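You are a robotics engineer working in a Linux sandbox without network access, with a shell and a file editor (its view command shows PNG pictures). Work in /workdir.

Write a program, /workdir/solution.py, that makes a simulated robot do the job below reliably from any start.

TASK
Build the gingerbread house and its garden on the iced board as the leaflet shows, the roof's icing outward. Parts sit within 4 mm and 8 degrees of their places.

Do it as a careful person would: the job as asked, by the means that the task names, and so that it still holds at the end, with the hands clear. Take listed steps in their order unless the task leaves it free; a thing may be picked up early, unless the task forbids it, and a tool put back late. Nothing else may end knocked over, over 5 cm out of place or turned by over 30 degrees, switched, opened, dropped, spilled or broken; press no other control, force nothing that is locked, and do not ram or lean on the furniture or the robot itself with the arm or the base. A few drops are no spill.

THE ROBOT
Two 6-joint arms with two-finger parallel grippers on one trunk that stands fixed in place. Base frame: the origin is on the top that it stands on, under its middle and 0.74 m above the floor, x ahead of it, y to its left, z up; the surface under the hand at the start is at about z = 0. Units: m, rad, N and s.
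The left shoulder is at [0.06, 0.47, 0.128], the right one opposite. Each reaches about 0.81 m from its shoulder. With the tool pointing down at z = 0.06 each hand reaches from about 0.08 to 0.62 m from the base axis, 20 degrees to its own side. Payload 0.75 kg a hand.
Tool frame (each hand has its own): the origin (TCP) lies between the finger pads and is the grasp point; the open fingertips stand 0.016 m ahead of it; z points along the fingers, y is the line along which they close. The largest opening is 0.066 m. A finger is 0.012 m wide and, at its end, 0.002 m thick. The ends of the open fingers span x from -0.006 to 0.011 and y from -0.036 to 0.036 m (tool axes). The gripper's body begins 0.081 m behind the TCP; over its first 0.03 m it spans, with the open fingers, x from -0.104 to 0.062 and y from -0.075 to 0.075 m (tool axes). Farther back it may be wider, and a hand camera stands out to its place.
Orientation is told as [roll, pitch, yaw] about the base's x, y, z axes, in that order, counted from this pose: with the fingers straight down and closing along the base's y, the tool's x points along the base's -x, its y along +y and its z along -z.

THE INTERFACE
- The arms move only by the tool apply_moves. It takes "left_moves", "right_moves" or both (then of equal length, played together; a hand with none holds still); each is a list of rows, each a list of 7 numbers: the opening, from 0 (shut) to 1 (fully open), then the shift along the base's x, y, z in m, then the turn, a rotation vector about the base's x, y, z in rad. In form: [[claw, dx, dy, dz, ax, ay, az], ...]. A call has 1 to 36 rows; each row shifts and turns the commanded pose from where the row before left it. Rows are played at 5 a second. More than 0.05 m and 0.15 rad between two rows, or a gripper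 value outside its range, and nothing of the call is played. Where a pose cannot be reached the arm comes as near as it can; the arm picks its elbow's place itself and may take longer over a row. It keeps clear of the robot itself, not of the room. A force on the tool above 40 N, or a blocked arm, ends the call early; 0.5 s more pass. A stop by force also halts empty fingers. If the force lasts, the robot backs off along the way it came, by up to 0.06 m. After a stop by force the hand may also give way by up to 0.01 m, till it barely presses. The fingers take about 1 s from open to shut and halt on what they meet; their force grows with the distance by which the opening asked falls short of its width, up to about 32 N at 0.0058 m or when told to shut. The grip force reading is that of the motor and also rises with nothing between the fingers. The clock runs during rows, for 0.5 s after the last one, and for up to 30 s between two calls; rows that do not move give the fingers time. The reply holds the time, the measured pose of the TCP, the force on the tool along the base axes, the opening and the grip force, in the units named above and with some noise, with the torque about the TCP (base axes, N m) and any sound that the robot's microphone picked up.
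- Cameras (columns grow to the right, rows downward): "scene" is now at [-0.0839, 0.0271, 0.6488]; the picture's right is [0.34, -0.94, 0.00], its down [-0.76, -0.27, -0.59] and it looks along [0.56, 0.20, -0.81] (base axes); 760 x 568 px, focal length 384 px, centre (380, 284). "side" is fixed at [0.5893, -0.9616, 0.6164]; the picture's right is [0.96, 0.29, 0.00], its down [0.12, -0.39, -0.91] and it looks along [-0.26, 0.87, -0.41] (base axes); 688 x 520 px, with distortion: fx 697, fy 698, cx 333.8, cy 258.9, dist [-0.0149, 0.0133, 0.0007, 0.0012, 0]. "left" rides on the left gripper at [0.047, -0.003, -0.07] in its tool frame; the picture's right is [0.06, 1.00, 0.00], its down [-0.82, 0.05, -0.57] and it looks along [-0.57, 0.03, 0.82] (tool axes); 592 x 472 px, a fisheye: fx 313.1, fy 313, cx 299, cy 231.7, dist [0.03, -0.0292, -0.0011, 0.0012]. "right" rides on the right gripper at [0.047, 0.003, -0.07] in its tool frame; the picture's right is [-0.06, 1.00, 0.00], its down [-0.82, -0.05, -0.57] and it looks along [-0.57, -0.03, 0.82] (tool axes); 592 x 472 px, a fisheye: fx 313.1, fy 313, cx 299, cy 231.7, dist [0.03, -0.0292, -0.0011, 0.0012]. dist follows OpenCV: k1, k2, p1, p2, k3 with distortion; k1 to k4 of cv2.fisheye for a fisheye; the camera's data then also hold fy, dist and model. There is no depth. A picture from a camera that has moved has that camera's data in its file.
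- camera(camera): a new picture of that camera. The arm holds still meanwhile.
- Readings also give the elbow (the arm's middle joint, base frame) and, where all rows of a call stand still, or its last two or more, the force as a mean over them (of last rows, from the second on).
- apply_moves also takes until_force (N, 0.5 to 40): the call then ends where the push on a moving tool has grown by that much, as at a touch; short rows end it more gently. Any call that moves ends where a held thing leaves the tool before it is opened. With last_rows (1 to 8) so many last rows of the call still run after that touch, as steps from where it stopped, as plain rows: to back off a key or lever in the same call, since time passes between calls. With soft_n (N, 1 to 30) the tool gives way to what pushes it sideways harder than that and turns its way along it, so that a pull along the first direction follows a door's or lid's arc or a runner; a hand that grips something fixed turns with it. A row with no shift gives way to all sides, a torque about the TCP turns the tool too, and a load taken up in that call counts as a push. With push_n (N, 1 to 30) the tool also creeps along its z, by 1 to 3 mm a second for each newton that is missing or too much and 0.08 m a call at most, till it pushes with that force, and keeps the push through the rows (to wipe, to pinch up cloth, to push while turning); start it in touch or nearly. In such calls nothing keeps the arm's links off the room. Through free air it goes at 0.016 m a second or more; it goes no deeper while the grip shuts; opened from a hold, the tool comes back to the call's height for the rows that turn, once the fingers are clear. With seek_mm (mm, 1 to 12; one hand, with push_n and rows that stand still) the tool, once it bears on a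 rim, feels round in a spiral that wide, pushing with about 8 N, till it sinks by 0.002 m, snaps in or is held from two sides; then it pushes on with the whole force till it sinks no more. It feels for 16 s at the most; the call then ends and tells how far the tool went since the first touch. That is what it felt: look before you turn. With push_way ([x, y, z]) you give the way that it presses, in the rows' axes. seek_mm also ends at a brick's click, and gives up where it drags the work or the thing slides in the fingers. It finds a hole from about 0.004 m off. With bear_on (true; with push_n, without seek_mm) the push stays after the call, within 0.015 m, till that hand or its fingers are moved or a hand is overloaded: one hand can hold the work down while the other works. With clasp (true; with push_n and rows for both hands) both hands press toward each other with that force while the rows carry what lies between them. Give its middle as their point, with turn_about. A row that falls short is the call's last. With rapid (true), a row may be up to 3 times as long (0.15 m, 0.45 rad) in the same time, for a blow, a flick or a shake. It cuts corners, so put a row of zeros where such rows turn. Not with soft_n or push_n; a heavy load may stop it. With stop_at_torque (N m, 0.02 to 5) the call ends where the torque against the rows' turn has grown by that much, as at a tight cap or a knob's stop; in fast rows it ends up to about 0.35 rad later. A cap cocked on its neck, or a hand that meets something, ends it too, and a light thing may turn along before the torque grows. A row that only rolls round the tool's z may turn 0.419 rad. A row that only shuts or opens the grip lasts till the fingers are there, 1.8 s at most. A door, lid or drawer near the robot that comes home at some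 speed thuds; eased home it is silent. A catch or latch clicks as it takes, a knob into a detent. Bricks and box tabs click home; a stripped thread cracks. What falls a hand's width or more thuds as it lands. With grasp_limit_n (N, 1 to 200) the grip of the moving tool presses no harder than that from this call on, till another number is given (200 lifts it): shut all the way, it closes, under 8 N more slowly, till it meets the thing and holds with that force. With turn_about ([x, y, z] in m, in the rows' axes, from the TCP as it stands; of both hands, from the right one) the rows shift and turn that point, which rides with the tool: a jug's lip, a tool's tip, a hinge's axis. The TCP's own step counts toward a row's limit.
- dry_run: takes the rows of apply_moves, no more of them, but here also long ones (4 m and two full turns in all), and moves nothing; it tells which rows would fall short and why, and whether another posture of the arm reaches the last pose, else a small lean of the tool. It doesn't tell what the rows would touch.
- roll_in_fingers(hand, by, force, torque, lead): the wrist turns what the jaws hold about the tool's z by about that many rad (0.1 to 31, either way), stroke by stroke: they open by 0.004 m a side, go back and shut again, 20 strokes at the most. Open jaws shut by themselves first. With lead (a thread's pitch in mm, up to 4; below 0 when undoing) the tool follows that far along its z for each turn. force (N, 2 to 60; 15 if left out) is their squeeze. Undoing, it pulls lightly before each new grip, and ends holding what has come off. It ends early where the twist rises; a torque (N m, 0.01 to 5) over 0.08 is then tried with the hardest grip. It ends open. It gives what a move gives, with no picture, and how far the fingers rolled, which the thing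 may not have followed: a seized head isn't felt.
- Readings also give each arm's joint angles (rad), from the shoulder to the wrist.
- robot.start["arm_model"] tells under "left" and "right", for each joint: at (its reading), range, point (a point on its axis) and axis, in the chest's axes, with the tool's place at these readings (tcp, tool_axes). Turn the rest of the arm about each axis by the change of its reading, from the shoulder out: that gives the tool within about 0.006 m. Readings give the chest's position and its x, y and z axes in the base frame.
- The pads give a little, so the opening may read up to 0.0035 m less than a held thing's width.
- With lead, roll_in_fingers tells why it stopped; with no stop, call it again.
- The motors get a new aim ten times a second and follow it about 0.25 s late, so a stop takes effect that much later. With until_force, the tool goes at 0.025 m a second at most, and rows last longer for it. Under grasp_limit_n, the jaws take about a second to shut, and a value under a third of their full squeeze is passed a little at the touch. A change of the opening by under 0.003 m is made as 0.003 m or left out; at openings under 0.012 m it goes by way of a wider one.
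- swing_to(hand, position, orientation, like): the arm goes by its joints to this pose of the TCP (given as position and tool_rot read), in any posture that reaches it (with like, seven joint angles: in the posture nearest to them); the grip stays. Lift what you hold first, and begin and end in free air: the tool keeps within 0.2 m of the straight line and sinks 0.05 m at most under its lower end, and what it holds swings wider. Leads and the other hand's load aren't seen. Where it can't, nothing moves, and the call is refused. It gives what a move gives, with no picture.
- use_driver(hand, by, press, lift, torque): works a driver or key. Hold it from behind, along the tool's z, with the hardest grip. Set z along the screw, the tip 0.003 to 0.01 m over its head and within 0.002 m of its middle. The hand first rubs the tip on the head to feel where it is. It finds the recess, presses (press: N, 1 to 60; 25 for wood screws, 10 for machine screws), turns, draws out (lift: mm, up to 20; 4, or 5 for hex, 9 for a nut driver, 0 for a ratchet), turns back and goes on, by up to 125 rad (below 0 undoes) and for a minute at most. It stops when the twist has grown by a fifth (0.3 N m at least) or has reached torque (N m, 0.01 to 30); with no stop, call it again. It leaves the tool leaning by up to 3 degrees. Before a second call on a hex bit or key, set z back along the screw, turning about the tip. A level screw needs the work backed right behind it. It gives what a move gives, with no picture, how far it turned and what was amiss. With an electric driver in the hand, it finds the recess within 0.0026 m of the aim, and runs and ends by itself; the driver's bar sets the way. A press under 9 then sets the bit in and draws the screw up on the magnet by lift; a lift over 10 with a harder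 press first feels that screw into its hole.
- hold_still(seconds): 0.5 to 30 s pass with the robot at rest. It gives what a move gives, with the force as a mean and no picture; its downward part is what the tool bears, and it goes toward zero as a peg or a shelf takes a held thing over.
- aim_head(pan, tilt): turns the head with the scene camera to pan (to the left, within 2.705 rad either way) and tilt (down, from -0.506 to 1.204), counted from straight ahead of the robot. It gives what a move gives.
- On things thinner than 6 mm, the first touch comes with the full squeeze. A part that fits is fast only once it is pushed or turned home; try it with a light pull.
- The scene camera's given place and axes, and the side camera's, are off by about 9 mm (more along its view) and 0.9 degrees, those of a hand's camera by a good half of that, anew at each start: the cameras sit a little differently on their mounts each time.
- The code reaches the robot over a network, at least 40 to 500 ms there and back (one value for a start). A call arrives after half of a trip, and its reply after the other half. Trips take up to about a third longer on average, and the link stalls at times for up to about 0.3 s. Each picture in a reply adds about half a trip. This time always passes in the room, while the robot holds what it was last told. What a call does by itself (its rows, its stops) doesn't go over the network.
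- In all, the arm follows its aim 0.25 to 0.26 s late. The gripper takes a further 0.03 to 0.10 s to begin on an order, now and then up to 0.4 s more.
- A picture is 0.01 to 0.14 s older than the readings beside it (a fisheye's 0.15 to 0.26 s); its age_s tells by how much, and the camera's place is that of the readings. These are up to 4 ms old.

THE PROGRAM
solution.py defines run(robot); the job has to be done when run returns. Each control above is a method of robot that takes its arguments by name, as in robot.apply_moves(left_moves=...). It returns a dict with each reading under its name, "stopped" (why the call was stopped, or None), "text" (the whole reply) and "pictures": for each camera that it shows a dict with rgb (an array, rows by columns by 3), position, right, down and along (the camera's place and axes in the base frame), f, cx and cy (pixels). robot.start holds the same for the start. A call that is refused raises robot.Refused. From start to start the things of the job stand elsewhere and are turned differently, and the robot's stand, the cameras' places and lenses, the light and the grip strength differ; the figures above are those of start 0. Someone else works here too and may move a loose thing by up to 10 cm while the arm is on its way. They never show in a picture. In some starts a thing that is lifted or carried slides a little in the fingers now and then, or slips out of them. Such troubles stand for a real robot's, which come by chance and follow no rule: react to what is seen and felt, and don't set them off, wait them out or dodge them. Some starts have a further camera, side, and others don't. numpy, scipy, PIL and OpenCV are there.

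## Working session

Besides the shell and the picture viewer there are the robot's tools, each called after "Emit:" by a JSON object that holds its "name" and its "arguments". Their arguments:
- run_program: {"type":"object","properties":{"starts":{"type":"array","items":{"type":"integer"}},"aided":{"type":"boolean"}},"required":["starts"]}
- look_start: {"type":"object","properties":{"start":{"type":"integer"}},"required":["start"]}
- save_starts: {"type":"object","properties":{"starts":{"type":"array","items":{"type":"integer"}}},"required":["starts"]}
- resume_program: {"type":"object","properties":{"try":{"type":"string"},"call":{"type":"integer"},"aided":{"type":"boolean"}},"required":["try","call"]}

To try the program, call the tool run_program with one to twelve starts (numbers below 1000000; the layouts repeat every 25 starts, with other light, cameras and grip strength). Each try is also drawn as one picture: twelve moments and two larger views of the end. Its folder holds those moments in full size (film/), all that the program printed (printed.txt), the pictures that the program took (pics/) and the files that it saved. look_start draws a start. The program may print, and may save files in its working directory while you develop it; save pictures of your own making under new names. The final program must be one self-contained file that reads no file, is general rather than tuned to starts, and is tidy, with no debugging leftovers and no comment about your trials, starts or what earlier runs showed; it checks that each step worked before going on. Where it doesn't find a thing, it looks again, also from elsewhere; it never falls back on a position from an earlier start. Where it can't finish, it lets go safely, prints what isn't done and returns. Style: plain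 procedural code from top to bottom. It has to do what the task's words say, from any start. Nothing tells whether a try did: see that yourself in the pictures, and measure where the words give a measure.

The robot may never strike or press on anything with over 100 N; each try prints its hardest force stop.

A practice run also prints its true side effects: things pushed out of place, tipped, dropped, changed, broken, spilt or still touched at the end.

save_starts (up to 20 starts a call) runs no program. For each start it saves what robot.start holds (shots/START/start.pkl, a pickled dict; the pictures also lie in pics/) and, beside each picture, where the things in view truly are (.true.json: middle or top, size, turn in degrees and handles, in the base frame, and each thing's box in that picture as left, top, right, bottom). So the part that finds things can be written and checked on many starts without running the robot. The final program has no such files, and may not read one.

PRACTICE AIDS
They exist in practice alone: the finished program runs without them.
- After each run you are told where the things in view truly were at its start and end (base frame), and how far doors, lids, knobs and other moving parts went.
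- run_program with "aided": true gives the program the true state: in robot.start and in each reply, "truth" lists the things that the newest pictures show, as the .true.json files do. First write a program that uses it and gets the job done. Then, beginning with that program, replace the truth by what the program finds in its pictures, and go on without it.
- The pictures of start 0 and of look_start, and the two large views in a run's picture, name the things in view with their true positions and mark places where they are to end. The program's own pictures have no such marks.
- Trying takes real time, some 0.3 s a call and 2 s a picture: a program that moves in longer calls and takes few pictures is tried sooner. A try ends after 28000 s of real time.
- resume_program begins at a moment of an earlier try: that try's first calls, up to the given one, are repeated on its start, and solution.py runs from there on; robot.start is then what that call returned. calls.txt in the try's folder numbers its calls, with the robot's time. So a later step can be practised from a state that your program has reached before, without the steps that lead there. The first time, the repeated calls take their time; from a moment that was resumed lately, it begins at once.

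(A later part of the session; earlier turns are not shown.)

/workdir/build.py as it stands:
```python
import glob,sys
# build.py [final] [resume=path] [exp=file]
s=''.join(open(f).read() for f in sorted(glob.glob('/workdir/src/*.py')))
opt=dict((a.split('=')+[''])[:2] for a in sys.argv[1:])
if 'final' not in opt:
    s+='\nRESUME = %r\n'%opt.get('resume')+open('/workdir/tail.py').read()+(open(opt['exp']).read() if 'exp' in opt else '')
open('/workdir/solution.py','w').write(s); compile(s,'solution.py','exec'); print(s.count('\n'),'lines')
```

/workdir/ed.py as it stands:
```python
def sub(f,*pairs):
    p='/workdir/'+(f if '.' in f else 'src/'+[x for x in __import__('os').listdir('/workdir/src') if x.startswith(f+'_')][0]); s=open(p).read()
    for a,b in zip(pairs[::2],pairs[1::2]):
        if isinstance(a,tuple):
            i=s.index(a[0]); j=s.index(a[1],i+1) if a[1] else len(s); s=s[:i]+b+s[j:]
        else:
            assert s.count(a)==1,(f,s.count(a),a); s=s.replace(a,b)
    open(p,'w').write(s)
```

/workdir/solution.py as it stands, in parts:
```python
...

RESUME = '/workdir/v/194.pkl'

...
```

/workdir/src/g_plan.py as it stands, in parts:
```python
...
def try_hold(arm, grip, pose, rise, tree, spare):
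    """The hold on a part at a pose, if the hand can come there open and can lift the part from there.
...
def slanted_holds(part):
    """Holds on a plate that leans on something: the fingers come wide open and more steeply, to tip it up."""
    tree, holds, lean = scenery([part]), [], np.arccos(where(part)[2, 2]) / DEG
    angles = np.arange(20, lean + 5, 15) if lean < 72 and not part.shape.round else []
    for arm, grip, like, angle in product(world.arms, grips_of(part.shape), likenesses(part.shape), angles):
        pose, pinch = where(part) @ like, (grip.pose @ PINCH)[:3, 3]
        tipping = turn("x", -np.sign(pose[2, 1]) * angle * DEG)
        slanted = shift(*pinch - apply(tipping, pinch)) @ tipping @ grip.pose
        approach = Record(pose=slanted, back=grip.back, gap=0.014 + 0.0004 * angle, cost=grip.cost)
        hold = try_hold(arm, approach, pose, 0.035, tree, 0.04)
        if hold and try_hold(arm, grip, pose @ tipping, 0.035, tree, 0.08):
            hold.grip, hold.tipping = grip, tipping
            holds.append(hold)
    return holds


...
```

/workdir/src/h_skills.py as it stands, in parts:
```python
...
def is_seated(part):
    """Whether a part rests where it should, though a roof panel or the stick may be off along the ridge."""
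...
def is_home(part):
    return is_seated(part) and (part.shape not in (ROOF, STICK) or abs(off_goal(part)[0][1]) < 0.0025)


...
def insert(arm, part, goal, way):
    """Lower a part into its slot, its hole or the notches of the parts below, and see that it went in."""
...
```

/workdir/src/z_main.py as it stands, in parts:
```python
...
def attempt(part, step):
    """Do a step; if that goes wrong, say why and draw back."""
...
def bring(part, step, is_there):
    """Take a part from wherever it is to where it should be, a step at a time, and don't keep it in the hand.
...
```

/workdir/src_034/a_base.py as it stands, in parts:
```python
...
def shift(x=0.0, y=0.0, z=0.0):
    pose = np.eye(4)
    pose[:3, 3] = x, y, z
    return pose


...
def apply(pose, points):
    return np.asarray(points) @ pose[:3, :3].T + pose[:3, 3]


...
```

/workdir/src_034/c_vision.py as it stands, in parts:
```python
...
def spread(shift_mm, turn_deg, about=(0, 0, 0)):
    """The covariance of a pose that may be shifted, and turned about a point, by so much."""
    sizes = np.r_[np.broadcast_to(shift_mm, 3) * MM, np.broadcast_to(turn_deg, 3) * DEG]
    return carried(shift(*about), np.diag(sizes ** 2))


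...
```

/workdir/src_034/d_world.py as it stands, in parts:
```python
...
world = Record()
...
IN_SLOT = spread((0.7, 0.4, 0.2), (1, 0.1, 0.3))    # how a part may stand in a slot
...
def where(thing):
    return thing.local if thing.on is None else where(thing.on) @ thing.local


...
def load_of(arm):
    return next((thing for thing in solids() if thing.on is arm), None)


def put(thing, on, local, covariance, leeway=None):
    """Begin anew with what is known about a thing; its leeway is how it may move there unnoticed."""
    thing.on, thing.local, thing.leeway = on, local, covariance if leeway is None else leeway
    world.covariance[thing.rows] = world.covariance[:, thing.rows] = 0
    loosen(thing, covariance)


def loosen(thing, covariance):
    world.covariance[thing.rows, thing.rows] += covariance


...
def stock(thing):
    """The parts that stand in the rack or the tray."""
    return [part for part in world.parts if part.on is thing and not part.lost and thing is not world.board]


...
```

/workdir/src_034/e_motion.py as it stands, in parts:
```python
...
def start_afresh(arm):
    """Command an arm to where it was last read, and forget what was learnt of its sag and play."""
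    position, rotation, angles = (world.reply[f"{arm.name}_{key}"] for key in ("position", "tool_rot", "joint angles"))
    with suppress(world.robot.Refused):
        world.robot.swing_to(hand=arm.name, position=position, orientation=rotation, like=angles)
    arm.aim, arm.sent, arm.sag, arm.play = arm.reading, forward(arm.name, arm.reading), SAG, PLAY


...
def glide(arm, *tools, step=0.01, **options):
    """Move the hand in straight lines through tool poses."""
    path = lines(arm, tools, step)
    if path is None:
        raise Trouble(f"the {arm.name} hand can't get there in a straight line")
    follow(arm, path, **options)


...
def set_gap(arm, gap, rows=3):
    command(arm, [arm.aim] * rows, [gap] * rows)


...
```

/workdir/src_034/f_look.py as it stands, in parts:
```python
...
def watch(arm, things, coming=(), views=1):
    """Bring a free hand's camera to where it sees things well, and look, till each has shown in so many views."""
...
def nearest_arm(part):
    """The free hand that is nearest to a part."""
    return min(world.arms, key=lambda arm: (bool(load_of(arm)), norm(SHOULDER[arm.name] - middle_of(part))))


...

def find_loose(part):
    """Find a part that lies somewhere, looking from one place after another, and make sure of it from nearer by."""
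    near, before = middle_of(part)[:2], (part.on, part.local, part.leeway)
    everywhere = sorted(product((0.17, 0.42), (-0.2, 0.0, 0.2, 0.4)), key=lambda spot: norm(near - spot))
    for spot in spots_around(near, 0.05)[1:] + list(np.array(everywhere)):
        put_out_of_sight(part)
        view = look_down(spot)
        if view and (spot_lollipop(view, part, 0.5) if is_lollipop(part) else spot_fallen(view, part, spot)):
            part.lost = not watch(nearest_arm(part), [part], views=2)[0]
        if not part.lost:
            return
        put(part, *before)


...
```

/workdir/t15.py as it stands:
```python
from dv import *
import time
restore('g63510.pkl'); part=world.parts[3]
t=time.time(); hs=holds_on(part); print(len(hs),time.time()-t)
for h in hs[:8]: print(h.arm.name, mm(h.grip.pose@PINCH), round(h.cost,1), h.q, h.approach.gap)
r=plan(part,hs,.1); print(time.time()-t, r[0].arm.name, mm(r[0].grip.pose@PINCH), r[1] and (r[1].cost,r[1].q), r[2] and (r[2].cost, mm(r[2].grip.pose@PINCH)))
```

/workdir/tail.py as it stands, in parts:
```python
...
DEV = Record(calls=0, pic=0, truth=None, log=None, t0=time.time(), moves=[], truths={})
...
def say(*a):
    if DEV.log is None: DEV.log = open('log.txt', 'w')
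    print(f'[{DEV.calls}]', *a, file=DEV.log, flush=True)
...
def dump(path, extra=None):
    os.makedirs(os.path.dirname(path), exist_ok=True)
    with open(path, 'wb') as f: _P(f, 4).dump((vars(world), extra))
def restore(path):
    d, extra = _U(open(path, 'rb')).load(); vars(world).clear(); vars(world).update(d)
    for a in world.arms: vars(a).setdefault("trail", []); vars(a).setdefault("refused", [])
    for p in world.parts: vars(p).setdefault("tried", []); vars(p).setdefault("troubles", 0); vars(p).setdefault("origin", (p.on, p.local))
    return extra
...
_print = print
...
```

View /workdir/v/a.png

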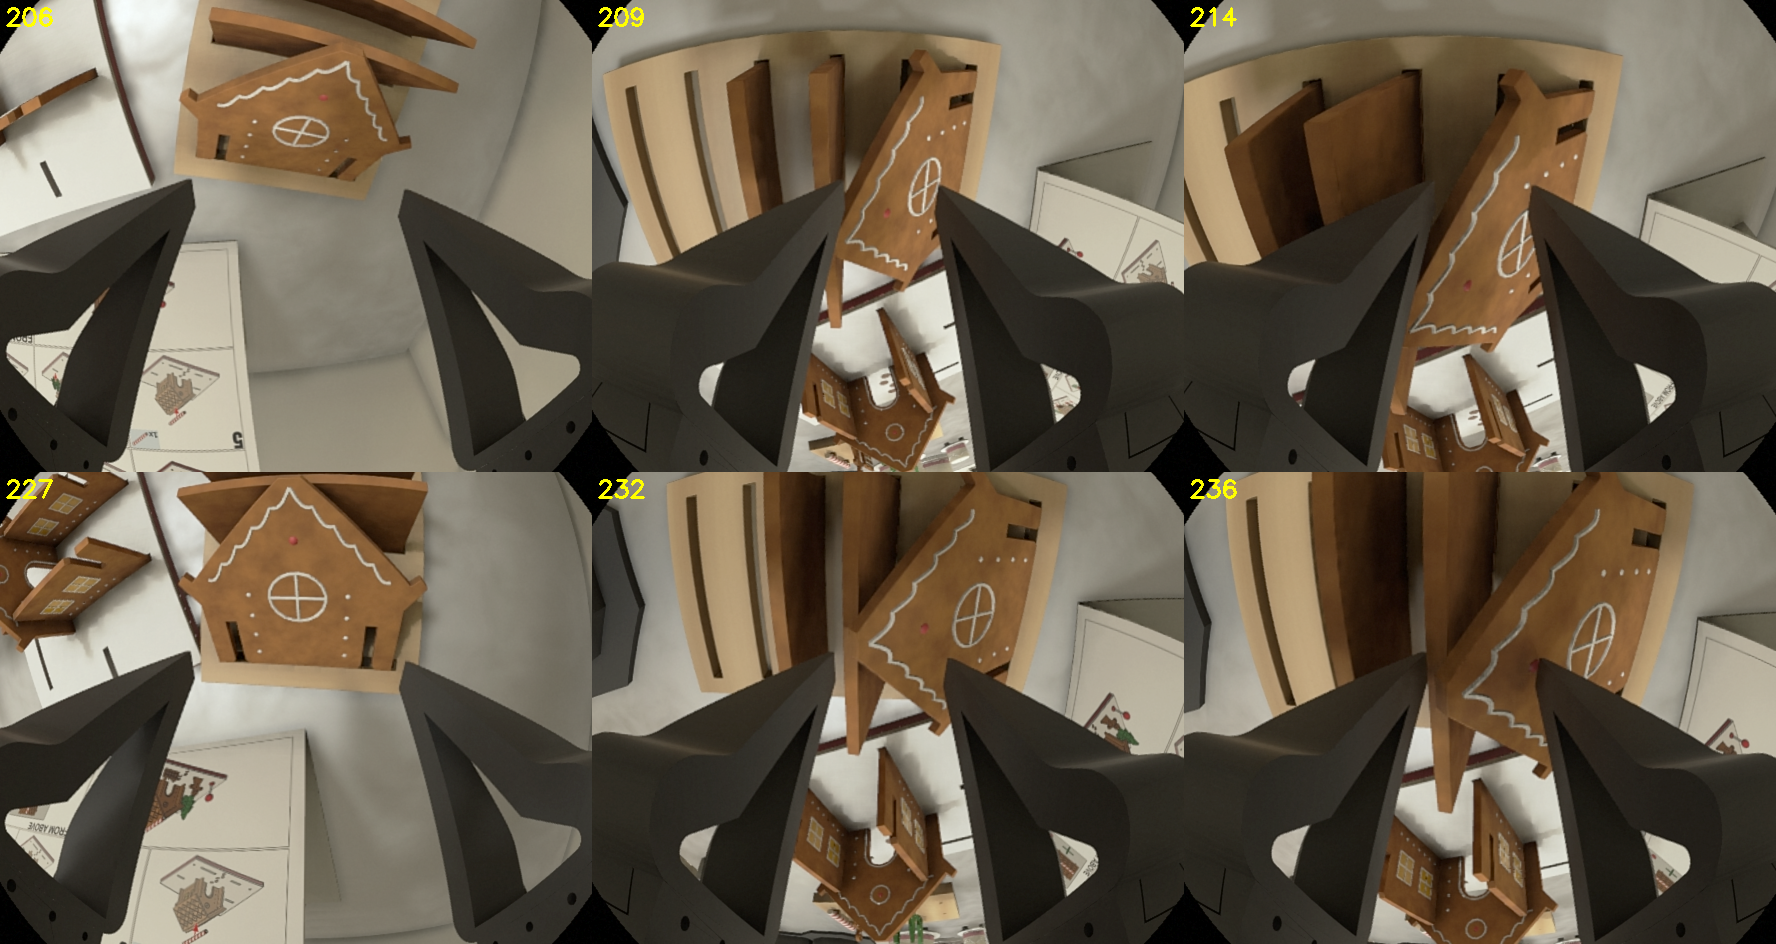

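```bash
cd /workdir && cat src/d_world.py
```

```text
# ---------------------------------------------------------------- what is known about the room
# Things form a tree: each has a pose (local) on another thing or on the table.  One Kalman filter holds the
# errors of all these poses together with the errors of the arms' joint readings.

world = Record()
FLEX = spread(0.8, 0.25, (0, 0, -0.1))              # how far a hand strays from where its joints put it
NUDGE = spread((2, 2, 0.01), (0.01, 0.01, 1))       # how far a touch shifts a thing that stands on the table
ANYWHERE = spread((50, 50, 0.3), (0.05, 0.05, 20))
IN_SLOT = spread((0.7, 0.4, 0.2), (1, 0.1, 0.3))    # how a part may stand in a slot
LYING = spread((1.5, 2, 2), (3, 3, 0.01), (0, 0, 0.04))


def add_thing(name, shape=None, on=None, local=None, covariance=ANYWHERE, **more):
    first = len(world.covariance)
    world.covariance = block_diag(world.covariance, covariance)
    world.things.append(Record(name=name, shape=shape, on=on, local=local, leeway=covariance,
                               rows=slice(first, first + 6), **more))
    return world.things[-1]


def where(thing):
    return thing.local if thing.on is None else where(thing.on) @ thing.local


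def middle_of(thing):
    return apply(where(thing), thing.shape.surface.mean(0))


def is_found(thing):
    return thing.local is not None and (thing.on is None or is_found(thing.on))


def solids(but=()):
    return [thing for thing in world.things if thing.shape and is_found(thing) and thing not in but]


def load_of(arm):
    return next((thing for thing in solids() if thing.on is arm), None)


def put(thing, on, local, covariance, leeway=None):
    """Begin anew with what is known about a thing; its leeway is how it may move there unnoticed."""
    thing.on, thing.local, thing.leeway = on, local, covariance if leeway is None else leeway
    world.covariance[thing.rows] = world.covariance[:, thing.rows] = 0
    loosen(thing, covariance)


def loosen(thing, covariance):
    world.covariance[thing.rows, thing.rows] += covariance


def influence(thing):
    """How each error shifts and turns the thing, in the base frame."""
    matrix = np.zeros((6, len(world.covariance))) if thing.on is None else influence(thing.on)
    matrix[:, thing.rows] = getattr(thing, "axes", adjoint(where(thing)))
    return matrix


def relative(thing, other):
    """How each error shifts and turns the thing as seen from the other, in the thing's frame."""
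    return adjoint(inv(where(thing))) @ (influence(thing) - influence(other))


def doubt(thing, other):
    rows = relative(thing, other)
    return rows @ world.covariance @ rows.T


def shakiness(view, pose):
    """How far a pose that is worked out from a view may be off, for what isn't known of the camera's place."""
    rows = adjoint(inv(pose)) @ influence(view.arm.camera)
    return rows @ world.covariance @ rows.T


def pose_arm(arm):
    """Work out an arm's joint angles and pose from its reading."""
    arm.q = arm.reading + arm.offsets
    arm.on.local = forward(arm.name, arm.q)
    nudged = [forward(arm.name, arm.q + 1e-6 * joint) @ inv(arm.on.local) for joint in np.eye(6)]
    arm.on.axes = np.array([(*pose[:3, 3], pose[2, 1], pose[0, 2], pose[1, 0]) for pose in nudged]).T / 1e-6


def note_joints(arm, reading):
    """Take in a new reading; the farther the hand has gone, the less is known of its flex."""
    distance, angle = apart(forward(arm.name, arm.reading), forward(arm.name, reading))
    way = (distance + 0.15 * angle) / 0.2
    kept = np.exp(-way / 2 - way ** 2)
    world.covariance[arm.rows] *= kept
    world.covariance[:, arm.rows] *= kept
    loosen(arm, (1 - kept ** 2) * FLEX)
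    arm.local, arm.reading = from_vector(kept * to_vector(arm.local)), reading
    pose_arm(arm)


def tool_reading(reply, hand):
    pose = shift(*reply[hand + "_position"])
    pose[:3, :3] = Rotation.from_euler("xyz", reply[hand + "_tool_rot"]).as_matrix()
    return pose @ DOWN


def joint_reading(reply, hand):
    rough = np.array(reply[hand + "_joint angles"])[[0, 1, 3, 4, 5, 6]] * JOINT_SIGN[hand]
    fine = inverse(hand, tool_reading(reply, hand), rough)
    return rough if fine is None else fine


def correct(errors):
    for thing in world.things:
        if thing.local is not None:
            thing.local = thing.local @ from_vector(errors[thing.rows])
    for arm in world.arms:
        arm.offsets = arm.offsets + errors[arm.on.rows]
        pose_arm(arm)


def blur_of(view, thing):
    """The error that is left in a fit however many outlines it has; most of it is in the distance."""
    middle = thing.shape.surface.mean(0) if thing.shape else np.zeros(3)
    single = thing in world.parts
    depth = np.r_[apply(inv(where(thing)), view.pose[:3, 3]) - middle, 0, 0, 0] * (0.012 if single else 0.003)
    return spread(0.1, 0.3 if single else 0.1, middle) * (9 if stock(thing) else 1) + np.outer(depth, depth)


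def surprise(view, thing, result):
    """How far a fit lies from what was expected, in squared standard deviations."""
    pull = result.information @ to_vector(inv(where(thing)) @ result.pose) + result.pull
    expected = doubt(thing, view.arm.camera) + blur_of(view, thing)
    return pull @ np.linalg.solve(result.information @ expected @ result.information + result.information
                                  + 1e-3 * inv(expected), pull)


def absorb(view, thing, result):
    """Correct all that is known by a fit."""
    camera, total = view.arm.camera, np.zeros(len(world.covariance))
    seen = inv(view.pose) @ result.pose
    for _ in range(3):
        rows = relative(thing, camera)
        expected = rows @ world.covariance @ rows.T + blur_of(view, thing)
        gain = world.covariance @ rows.T @ inv(np.eye(6) + result.information @ expected)
        miss = to_vector(inv(where(thing)) @ where(camera) @ seen) + rows @ total
        step = gain @ (result.information @ miss + result.pull) - total
        correct(step)
        total += step
    world.covariance -= gain @ result.information @ rows @ world.covariance
    world.covariance = (world.covariance + world.covariance.T) / 2
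    view.pose = where(camera)


# ---------------------------------------------------------------- seeing things

def stock(thing):
    """The parts that stand in the rack or the tray."""
    return [part for part in world.parts if part.on is thing and not part.lost and thing is not world.board]


def figure(thing):
    """The edges by which a thing is known, and those of its own bodies that may hide them."""
    edges = np.vstack([thing.shape.edges] + [moved_edges(part.local, part.shape.edges) for part in stock(thing)])
    own = [(part.shape, part.local, 0, True) for part in stock(thing) if not part.shape.round]
    if thing in world.parts and not thing.shape.round:
        return edges, [(thing.shape, np.eye(4), 0, True)]
    return edges, own + [(thing.shape, np.eye(4), 0, False)] * bool(own)


def in_the_way(thing):
    """The bodies that may hide a thing's edges, or lie behind them in the same colour."""
    return [(other.shape, where(other), 3 * (other in world.parts),
             other.shape.cue == thing.shape.cue and other in world.parts)
            for other in solids([thing] + stock(thing)) if other.shape.outline is not None]


def mask_hands(view, tool, gap):
    """Hide what the camera's own fingers and the other arm take up in a view."""
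    other = view.arm.other
    view.hidden = np.zeros_like(view.hidden)
    view.hidden[425:] = 1
    for side in (1, -1):
        cover(view, apply(tool, finger(FINGER, gap, side)))
        cover(view, apply(where(other), finger(FINGER, other.gap, side)))
    for sides in HAND_BOXES:
        cover(view, apply(where(other), box(*sides)))
    elbow, wrist, _ = links(other.name, other.q)
    cover(view, apply(elbow, box((-35, 35), (-40, 40), (0, 320))))
    cover(view, apply(wrist, box((-35, 35), (-35, 35), (-20, 50))))


def photograph(arm):
    view = make_view(world.robot.camera(camera=arm.name)["pictures"][arm.name])
    note_joints(arm, inverse(arm.name, view.pose @ inv(arm.mount), arm.reading))
    view.arm, view.readings, view.gap = arm, [each.reading for each in world.arms], arm.gap
    view.pose = where(arm.camera)
    mask_hands(view, where(arm), arm.gap)
    arm.view = view
    return view


def is_good(result, count=25, share=0.5):
    return result.count >= count and result.share >= share


def is_edge_on(view, thing):
    """Whether a view shows a part too nearly along its face to tell where it has moved to."""
    if thing not in world.parts or thing.shape.round:
        return thing.on is view.arm
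    return abs(unit(apply(inv(where(thing)), view.pose[:3, 3]) - thing.shape.surface.mean(0))[1]) < 0.2


def sight(view, thing):
    """Look for a thing in a view where it should be, or moved within its leeway, and learn from it.

    It counts as moved only if it fits clearly better so."""
    (edges, own), edge_on = figure(thing), is_edge_on(view, thing)
    count, clear = 20 if thing in world.parts else 45, 0.72 if stock(thing) or thing.shape is STICK else 0.82
    expected = 2 * (doubt(thing, view.arm.camera) + blur_of(view, thing))
    results = []
    for slack in (0,) if edge_on else (0.05, 1, 1, 4):
        result = fit(view, edges, where(thing), expected + slack * thing.leeway, in_the_way(thing), own)
        if is_good(result, count, 0.73 * clear):
            result.moved = surprise(view, thing, result) > 20
            if not result.moved or result.share > 0.9 * clear and not edge_on:
                results.append(result)
                if result.share > clear and not result.moved:
                    break
    if not results:
        return False
    result = max(results, key=lambda each: each.count * each.share / (1.3 if each.moved else 1))
    if result.moved:
        loosen(thing, 4 * thing.leeway)
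    absorb(view, thing, result)
    return True


def sight_fingers(view):
    """Learn from the fingers' edges how the camera sits on its hand."""
    arm, rows = view.arm, []
    eye = arm.camera.local[:3, 3]
    for side, (a, b, outward) in product((1, -1), FINGER_LINES):
        a, b = finger(np.array([a, b]) * MM, view.gap, side)
        normal = unit(np.cross(b - a, eye - a))
        normal *= np.sign(normal @ np.multiply(outward, (1, side, 1)))
        rows.append(mark_rows(spaced(a / MM, b / MM, 1.2), normal, "dark", unit(eye - a)))
    bare = Record(**{**vars(view), "hidden": np.zeros_like(view.hidden)})
    result = fit(bare, np.vstack(rows), where(arm), 2 * (doubt(arm, arm.camera) + blur_of(view, arm)))
    if is_good(result, 60, 0.5):
        absorb(view, arm, result)
    mask_hands(view, where(arm), view.gap)


def discover(view, thing, around, span, headings, count):
    """Search a view for a thing that stands on the table."""
    edges, own = figure(thing)
    results = [fit(view, edges, pose, spread(4, (0.1, 0.1, 2)) + shakiness(view, pose), in_the_way(thing), own)
               for pose in search([view], edges, around, span, headings)]
    result = max(results, key=lambda each: each.count * each.share)
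    if not is_good(result, count, 0.6):
        return False
    put(thing, None, levelled(result.pose), ANYWHERE, NUDGE)
    absorb(view, thing, result)
    return True
```

```bash
cd /workdir && python3 - <<'E'
from ed import sub
sub('g','''hold = try_hold(arm, approach, pose, 0.035, tree, 0.04)''','''hold = try_hold(arm, approach, pose, 0.035, tree, 0.2)''')
sub('f','''def find_loose(part):''','''def look_at_props(part):
    """Measure how the parts in the rack or the tray lean that a fallen plate has come to rest on."""
    fallen = cKDTree(apply(where(part), part.shape.surface))
    for other in stock(world.rack) + stock(world.tray):
        if not other.shape.round and fallen.query(apply(where(other), other.shape.surface))[0].min() < 0.008:
            loosen(other, spread(0.1, (5, 0.1, 0.3)))
            watch(nearest_arm(other), [other, other.on], views=2)


def find_loose(part):''','''        if not part.lost:
            return
        put(part, *before)''','''        if not part.lost:
            return look_at_props(part)
        put(part, *before)''')
E
python3 - <<'E'
import sys; sys.path.insert(0,'/workdir')
import os; os.chdir('/workdir')
from dv import *
restore('g63510.pkl'); world.robot=None
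p=world.parts[5]; put(p,*p.origin,IN_SLOT)
dump('/workdir/v/194.pkl')
E
cat > exp7.py <<'E'


def experiment():
    for a in world.arms:
        start_afresh(a)
    part = world.parts[3]
    part.lost = True
    bring(part, next_step, is_home)
    for _ in range(5):
        if world.parts[5].on in world.arms: break
        attempt(world.parts[5], next_step)
E
python3 t15.py; python3 build.py resume=/workdir/v/194.pkl exp=exp7.py
```

```text
2 2.479259967803955
left [  56.8    0.    61.8 -173.9   -0.    46.6] 2.4 [ 0.3  0.1  2.1 -0.5  1.2  2.3] 0.034
left [-56.    0.   63.5   0.  150.    0. ] 2.5 [ 0.3  0.1  2.1 -0.5  1.2  2.3] 0.034
2.509875774383545 left [  56.8    0.    61.8 -173.9   -0.    46.6] (np.float64(3.386855369063563), array([-0.5,  0.3,  1.7, -0.3,  1.5,  2.5])) None
2394 lines
```

Emit:
{"name": "resume_program", "arguments": {"try": "033_start63510", "call": 194}}

```text
start 63510: the program ran to its end; ended at 646 s after 65 calls; force stops 0; side effects: gb roof1 is still touched; picture: runs/039_start63510/film.png
truly, at the start (base frame, m): iced house board middle [0.302, 0.171, 0.008], turned 12.0 degrees; gingerbread side wall middle [0.201, 0.437, 0.048], turned -100.0 degrees; gingerbread roof panel middle [0.279, 0.423, 0.05], turned -100.0 degrees; gingerbread door gable middle [0.358, 0.409, 0.07], turned -100.0 degrees; lower tree half middle [0.261, -0.106, 0.042], turned -85.0 degrees; pointed tree half middle [0.306, -0.102, 0.051], turned -85.0 degrees; gingerbread side wall middle [0.24, 0.43, 0.048], turned -100.0 degrees; gingerbread roof panel middle [0.319, 0.416, 0.05], turned -100.0 degrees; gingerbread window gable middle [0.398, 0.403, 0.07], turned -100.0 degrees; lower tree half middle [0.267, -0.19,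 0.042], turned -85.0 degrees; pointed tree half middle [0.312, -0.186, 0.051], turned -85.0 degrees; gingerbread man middle [0.216, -0.108, 0.047], turned -85.0 degrees; gingerbread fence middle [0.222, -0.187, 0.034], turned -85.0 degrees; lollipop middle [0.494, -0.078, 0.009], turned 23.0 degrees; lollipop middle [0.517, -0.214, 0.009], turned 161.0 degrees; striped candy stick middle [0.169, -0.155, 0.03], turned -85.0 degrees
truly, at the end (base frame, m): iced house board middle [0.302, 0.171, 0.008], turned 12.0 degrees; gingerbread side wall middle [0.253, 0.192, 0.048], turned -78.0 degrees; gingerbread roof panel middle [0.279, 0.423, 0.05], turned -100.0 degrees; gingerbread door gable middle [0.304, 0.159, 0.078], turned 12.0 degrees; lower tree half middle [0.261, -0.106, 0.042], turned -85.0 degrees; pointed tree half middle [0.306, -0.102, 0.051], turned -85.0 degrees; gingerbread side wall middle [0.337, 0.21, 0.048], turned -78.0 degrees; gingerbread roof panel middle [0.311, 0.417, 0.146], turned -101.0 degrees; gingerbread window gable middle [0.287, 0.243, 0.078], turned -168.0 degrees; lower tree half middle [0.267, -0.19, 0.042], turned -85.0 degrees; pointed tree half middle [0.312, -0.186, 0.051], turned -85.0 degrees; gingerbread man middle [0.216, -0.108, 0.047], turned -85.0 degrees; gingerbread fence middle [0.222, -0.187, 0.034], turned -85.0 degrees; lollipop middle [0.494, -0.078, 0.009], turned 23.0 degrees; lollipop middle [0.517, -0.214, 0.009], turned 161.0 degrees; striped candy stick middle [0.169, -0.155, 0.03], turned -85.0 degrees
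calls 259 real 111 cpu 22 sim 645.7
```

```bash
cd /workdir && grep -v "fingers [0-9]\|sight.*\(board\)" runs/039_start63510/log.txt | cut -c1-170 | sed -n 1,42p; cat > exp8.py <<'E'
_lift=lift
def build():
    rng=np.random.default_rng(int(world.robot.start['left_position'][0]*1e4)+1)
    ks=[rng.integers(2),rng.integers(2,4),4,rng.integers(7,11),rng.integers(11,13)]
    ks.pop(rng.integers(2))
    DEV.todo={int(k):float(rng.choice([.05,.07,.085,.085])) for k in ks}
    say('DROPS',DEV.todo)
    for part in world.parts[-2:]:
        bring(part, next_step_aside, is_handy)
    wanted={0,1,2,3,4}|set(map(int,ks))|{k-2 for k in ks if k in (9,10)}
    for k in sorted(wanted):
        part=world.parts[k]
        if all(is_seated(world.parts[j]) for j in part.needs):
            bring(part, next_step, is_home)
            print('OUTCOME',k,part.name,'dropped'*(k in ks),is_home(part))
            for p in world.parts: p.troubles=0
def lift(arm):
    part=load_of(arm); k=world.parts.index(part) if part else -1
    if k in getattr(DEV,'todo',{}):
        h=DEV.todo.pop(k); glide(arm,shift(z=h)@where(arm),step=.008); set_gap(arm,part.grip.width+.006,4); set_gap(arm,0,3)
        say('DROP',part.name,h); return
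    _lift(arm)
def print(*a, **k):
    if not k: say('PRINT', *a)
    if a and (a[0]=='OUTCOME' and (a[3] or not a[4]) or a[0]=='calls' or 'force' in str(a[0])): _print(*[str(x)[:70] for x in a], **k)
E
python3 build.py exp=exp8.py
```

```text
[196] === CK 196 find_again window gable on None t 1
[197] travel left [357.9 388.7 300.5] err [ 0.5  0.1 -0.7 -0.3 -0.1  0.1] cpu 0.0
[198] FALLEN 198 window gable True [347.6 408.9  60.4  36.6 -43.5 -92.2] None
[199] travel left [382.2 373.7 103.5] err [-0.5 -0.4  0.9  0.8  0.1  0. ] cpu 0.1
[200]   sight 200l window gable ok 119/0.82s2 [-1.8  0.4 -1.  -0.1  0.3 -0.3] eye10,8,6
[201] travel left [406.7 459.5 134.6] err [-0.   0.6 -0.4 -0.5  0.2 -0.4] cpu 0.1
[202]   sight 202l window gable NO 106/0.57s-1 106/0.57s-1 106/0.57s-1 106/0.57s-1 eye-7,15,12
[203] travel left [369.6 441.8 188.7] err [ 0.7 -0.3 -0.2  0.2  0.1  0.4] cpu 0.0
[204]   sight 204l window gable ok 148/0.65s1 148/0.65s1 148/0.65s1 148/0.65s1 [-0.9  0.6 -1.   0.2  0.1 -0.1] eye-3,14,20
[205] travel left [371.  409.1 128.7] err [-0.1 -1.6  0.3 -0.2 -0.2 -0.3] cpu 0.0
[206]   sight 206l rack NO 150/0.51s-1 149/0.50s-1 150/0.51s-1 149/0.50s-1 
[206]   sight 206l roof panel ok 67/0.91s5 [-1.   0.3  0.2 10.1  0.1  0. ] eye1,6,20
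[207] travel left [368.9 443.2 187.9] err [ 0.7  1.7  0.  -0.1  0.1 -0.1] cpu 0.0
[208]   sight 208l rack ok 275/0.76s1 [ 0.1  0.9 -0.6  0.1  0.   0.1] 
[208]   sight 208l roof panel ok 100/0.88s1 [ 0.   0.2  0.1  0.   0.  -0.1] eye-3,6,25
[209] travel left [278.9 448.9 204.9] err [-1.4  0.7 -0.9  0.3  0.4 -0. ] cpu 0.0
[210]   sight 210l rack ok 271/0.70s2 271/0.70s2 271/0.70s2 272/0.70s2 [-0.2  1.3 -0.2  0.2  0.1  0.1] 
[210]   sight 210l roof panel ok 74/0.70s5 75/0.71s5 75/0.71s5 74/0.70s5 [-0.1  0.5  0.4 -0.2  0.1  0.1] eye-4,-5,27
[210] === CK 210 take window gable left grip [  56.8    0.    61.8 -173.9   -0.    46.6] cost 2.4 t 34
[211] travel left [375.  430.8 124.9] err [ 0.4 -2.8 -2.6 -1.  -0.4  0.1] cpu 0.0
[212]   sight 212l window gable ok 120/0.67s1 121/0.68s1 120/0.67s1 121/0.68s1 [ 0.3 -0.9 -1.1 -0.2 -0.   0. ] eye8,-8,14
[214] travel left [360.3 481.7  95.8] err [ 0.1 -0.8  1.4  0.1 -0.2  0.1] cpu 0.1
[215]   sight 215l window gable ok 75/0.84s3 [-0.8 -0.9 -0.4 -0.3  0.1  0.2] eye14,-5,10
[216]    glide l err [-0.3  0.5 -0.9 -0.1 -0.1  0.1] F [1.6, 1.5, 4.1]
[217]    glide l err [-1.1  0.4 -0.3 -0.1  0.2  0.1] F [0.8, 1.3, 4.8]
[218]   sight 218l window gable ok 62/0.82s1 62/0.82s1 62/0.82s1 62/0.82s1 [-0.3 -0.   0.2 -0.1  0.1  0. ] eye13,-3,9
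[219]    glide l* err [ 1.8 -1.9  0.7  0.2 -0.1 -0.1] F [-9.5, -1.9, -1.3]
[220]    closed 0.0052 20.1
[221] === CK 221 set_down window gable left q [-0.5  0.3  1.7 -0.3  1.5  2.5] t 52
[223] travel left [341.8 254.8 174.6] err [ 2.4  1.9  0.8  0.2 -0.1 -0.2] cpu 0.1
[224]   sight 224r window gable ok 174/0.97s17 [  1.1  -0.8 -11.2  -0.2  -0.5   0. ] eye-13,-23,14
[225] travel right [327.4 146.7 209.3] err [-1.7  1.4  1.5 -0.2 -0.4 -0.1] cpu 0.1
[226]   sight 226r window gable ok 191/0.97s11 [ 0.2  0.2 -1.2  0.5 -0.1 -0.3] eye4,-14,17
[227]    glide l err [-0.   1.3  1.6  0.1 -0.2 -0.1] F [11.4, -6.5, -0.2]
[228]    glide l err [-1.2  0.6  0.2 -0.1  0.4 -0.1] F [-2.6, 1.1, 0.5]
[229]   sight 229l window gable ok 59/0.92s3 [ 0.1  0.3 -0.5  0.1 -0.  -0.1] eye13,0,11
[230]    glide l err [ 1.   1.1  1.1  0.1 -0.   0.1] F [2.6, -1.8, 3.9]
[231]   sight 231r window gable ok 187/0.96s5 [-0.3 -0.3 -0.2  0.1  0.  -0. ] eye5,-14,18
[232]    glide l err [-0.5 -0.4  0.  -0.2 -0.  -0.2] F [2.7, -1.4, 3.6]
[233]    glide l err [-0.2 -0.1 -0.1  0.  -0.   0. ] F [-7.6, 3.4, -4.3]
[234]    glide l err [-0.1  0.3 -1.1  0.1 -0.1  0.2] F [-4.8, 1.8, -0.4]
[235]    glide l err [-0.3  0.2  1.8 -0.1  0.1 -0.1] F [1.7, -1.2, 3.2]
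2408 lines
```

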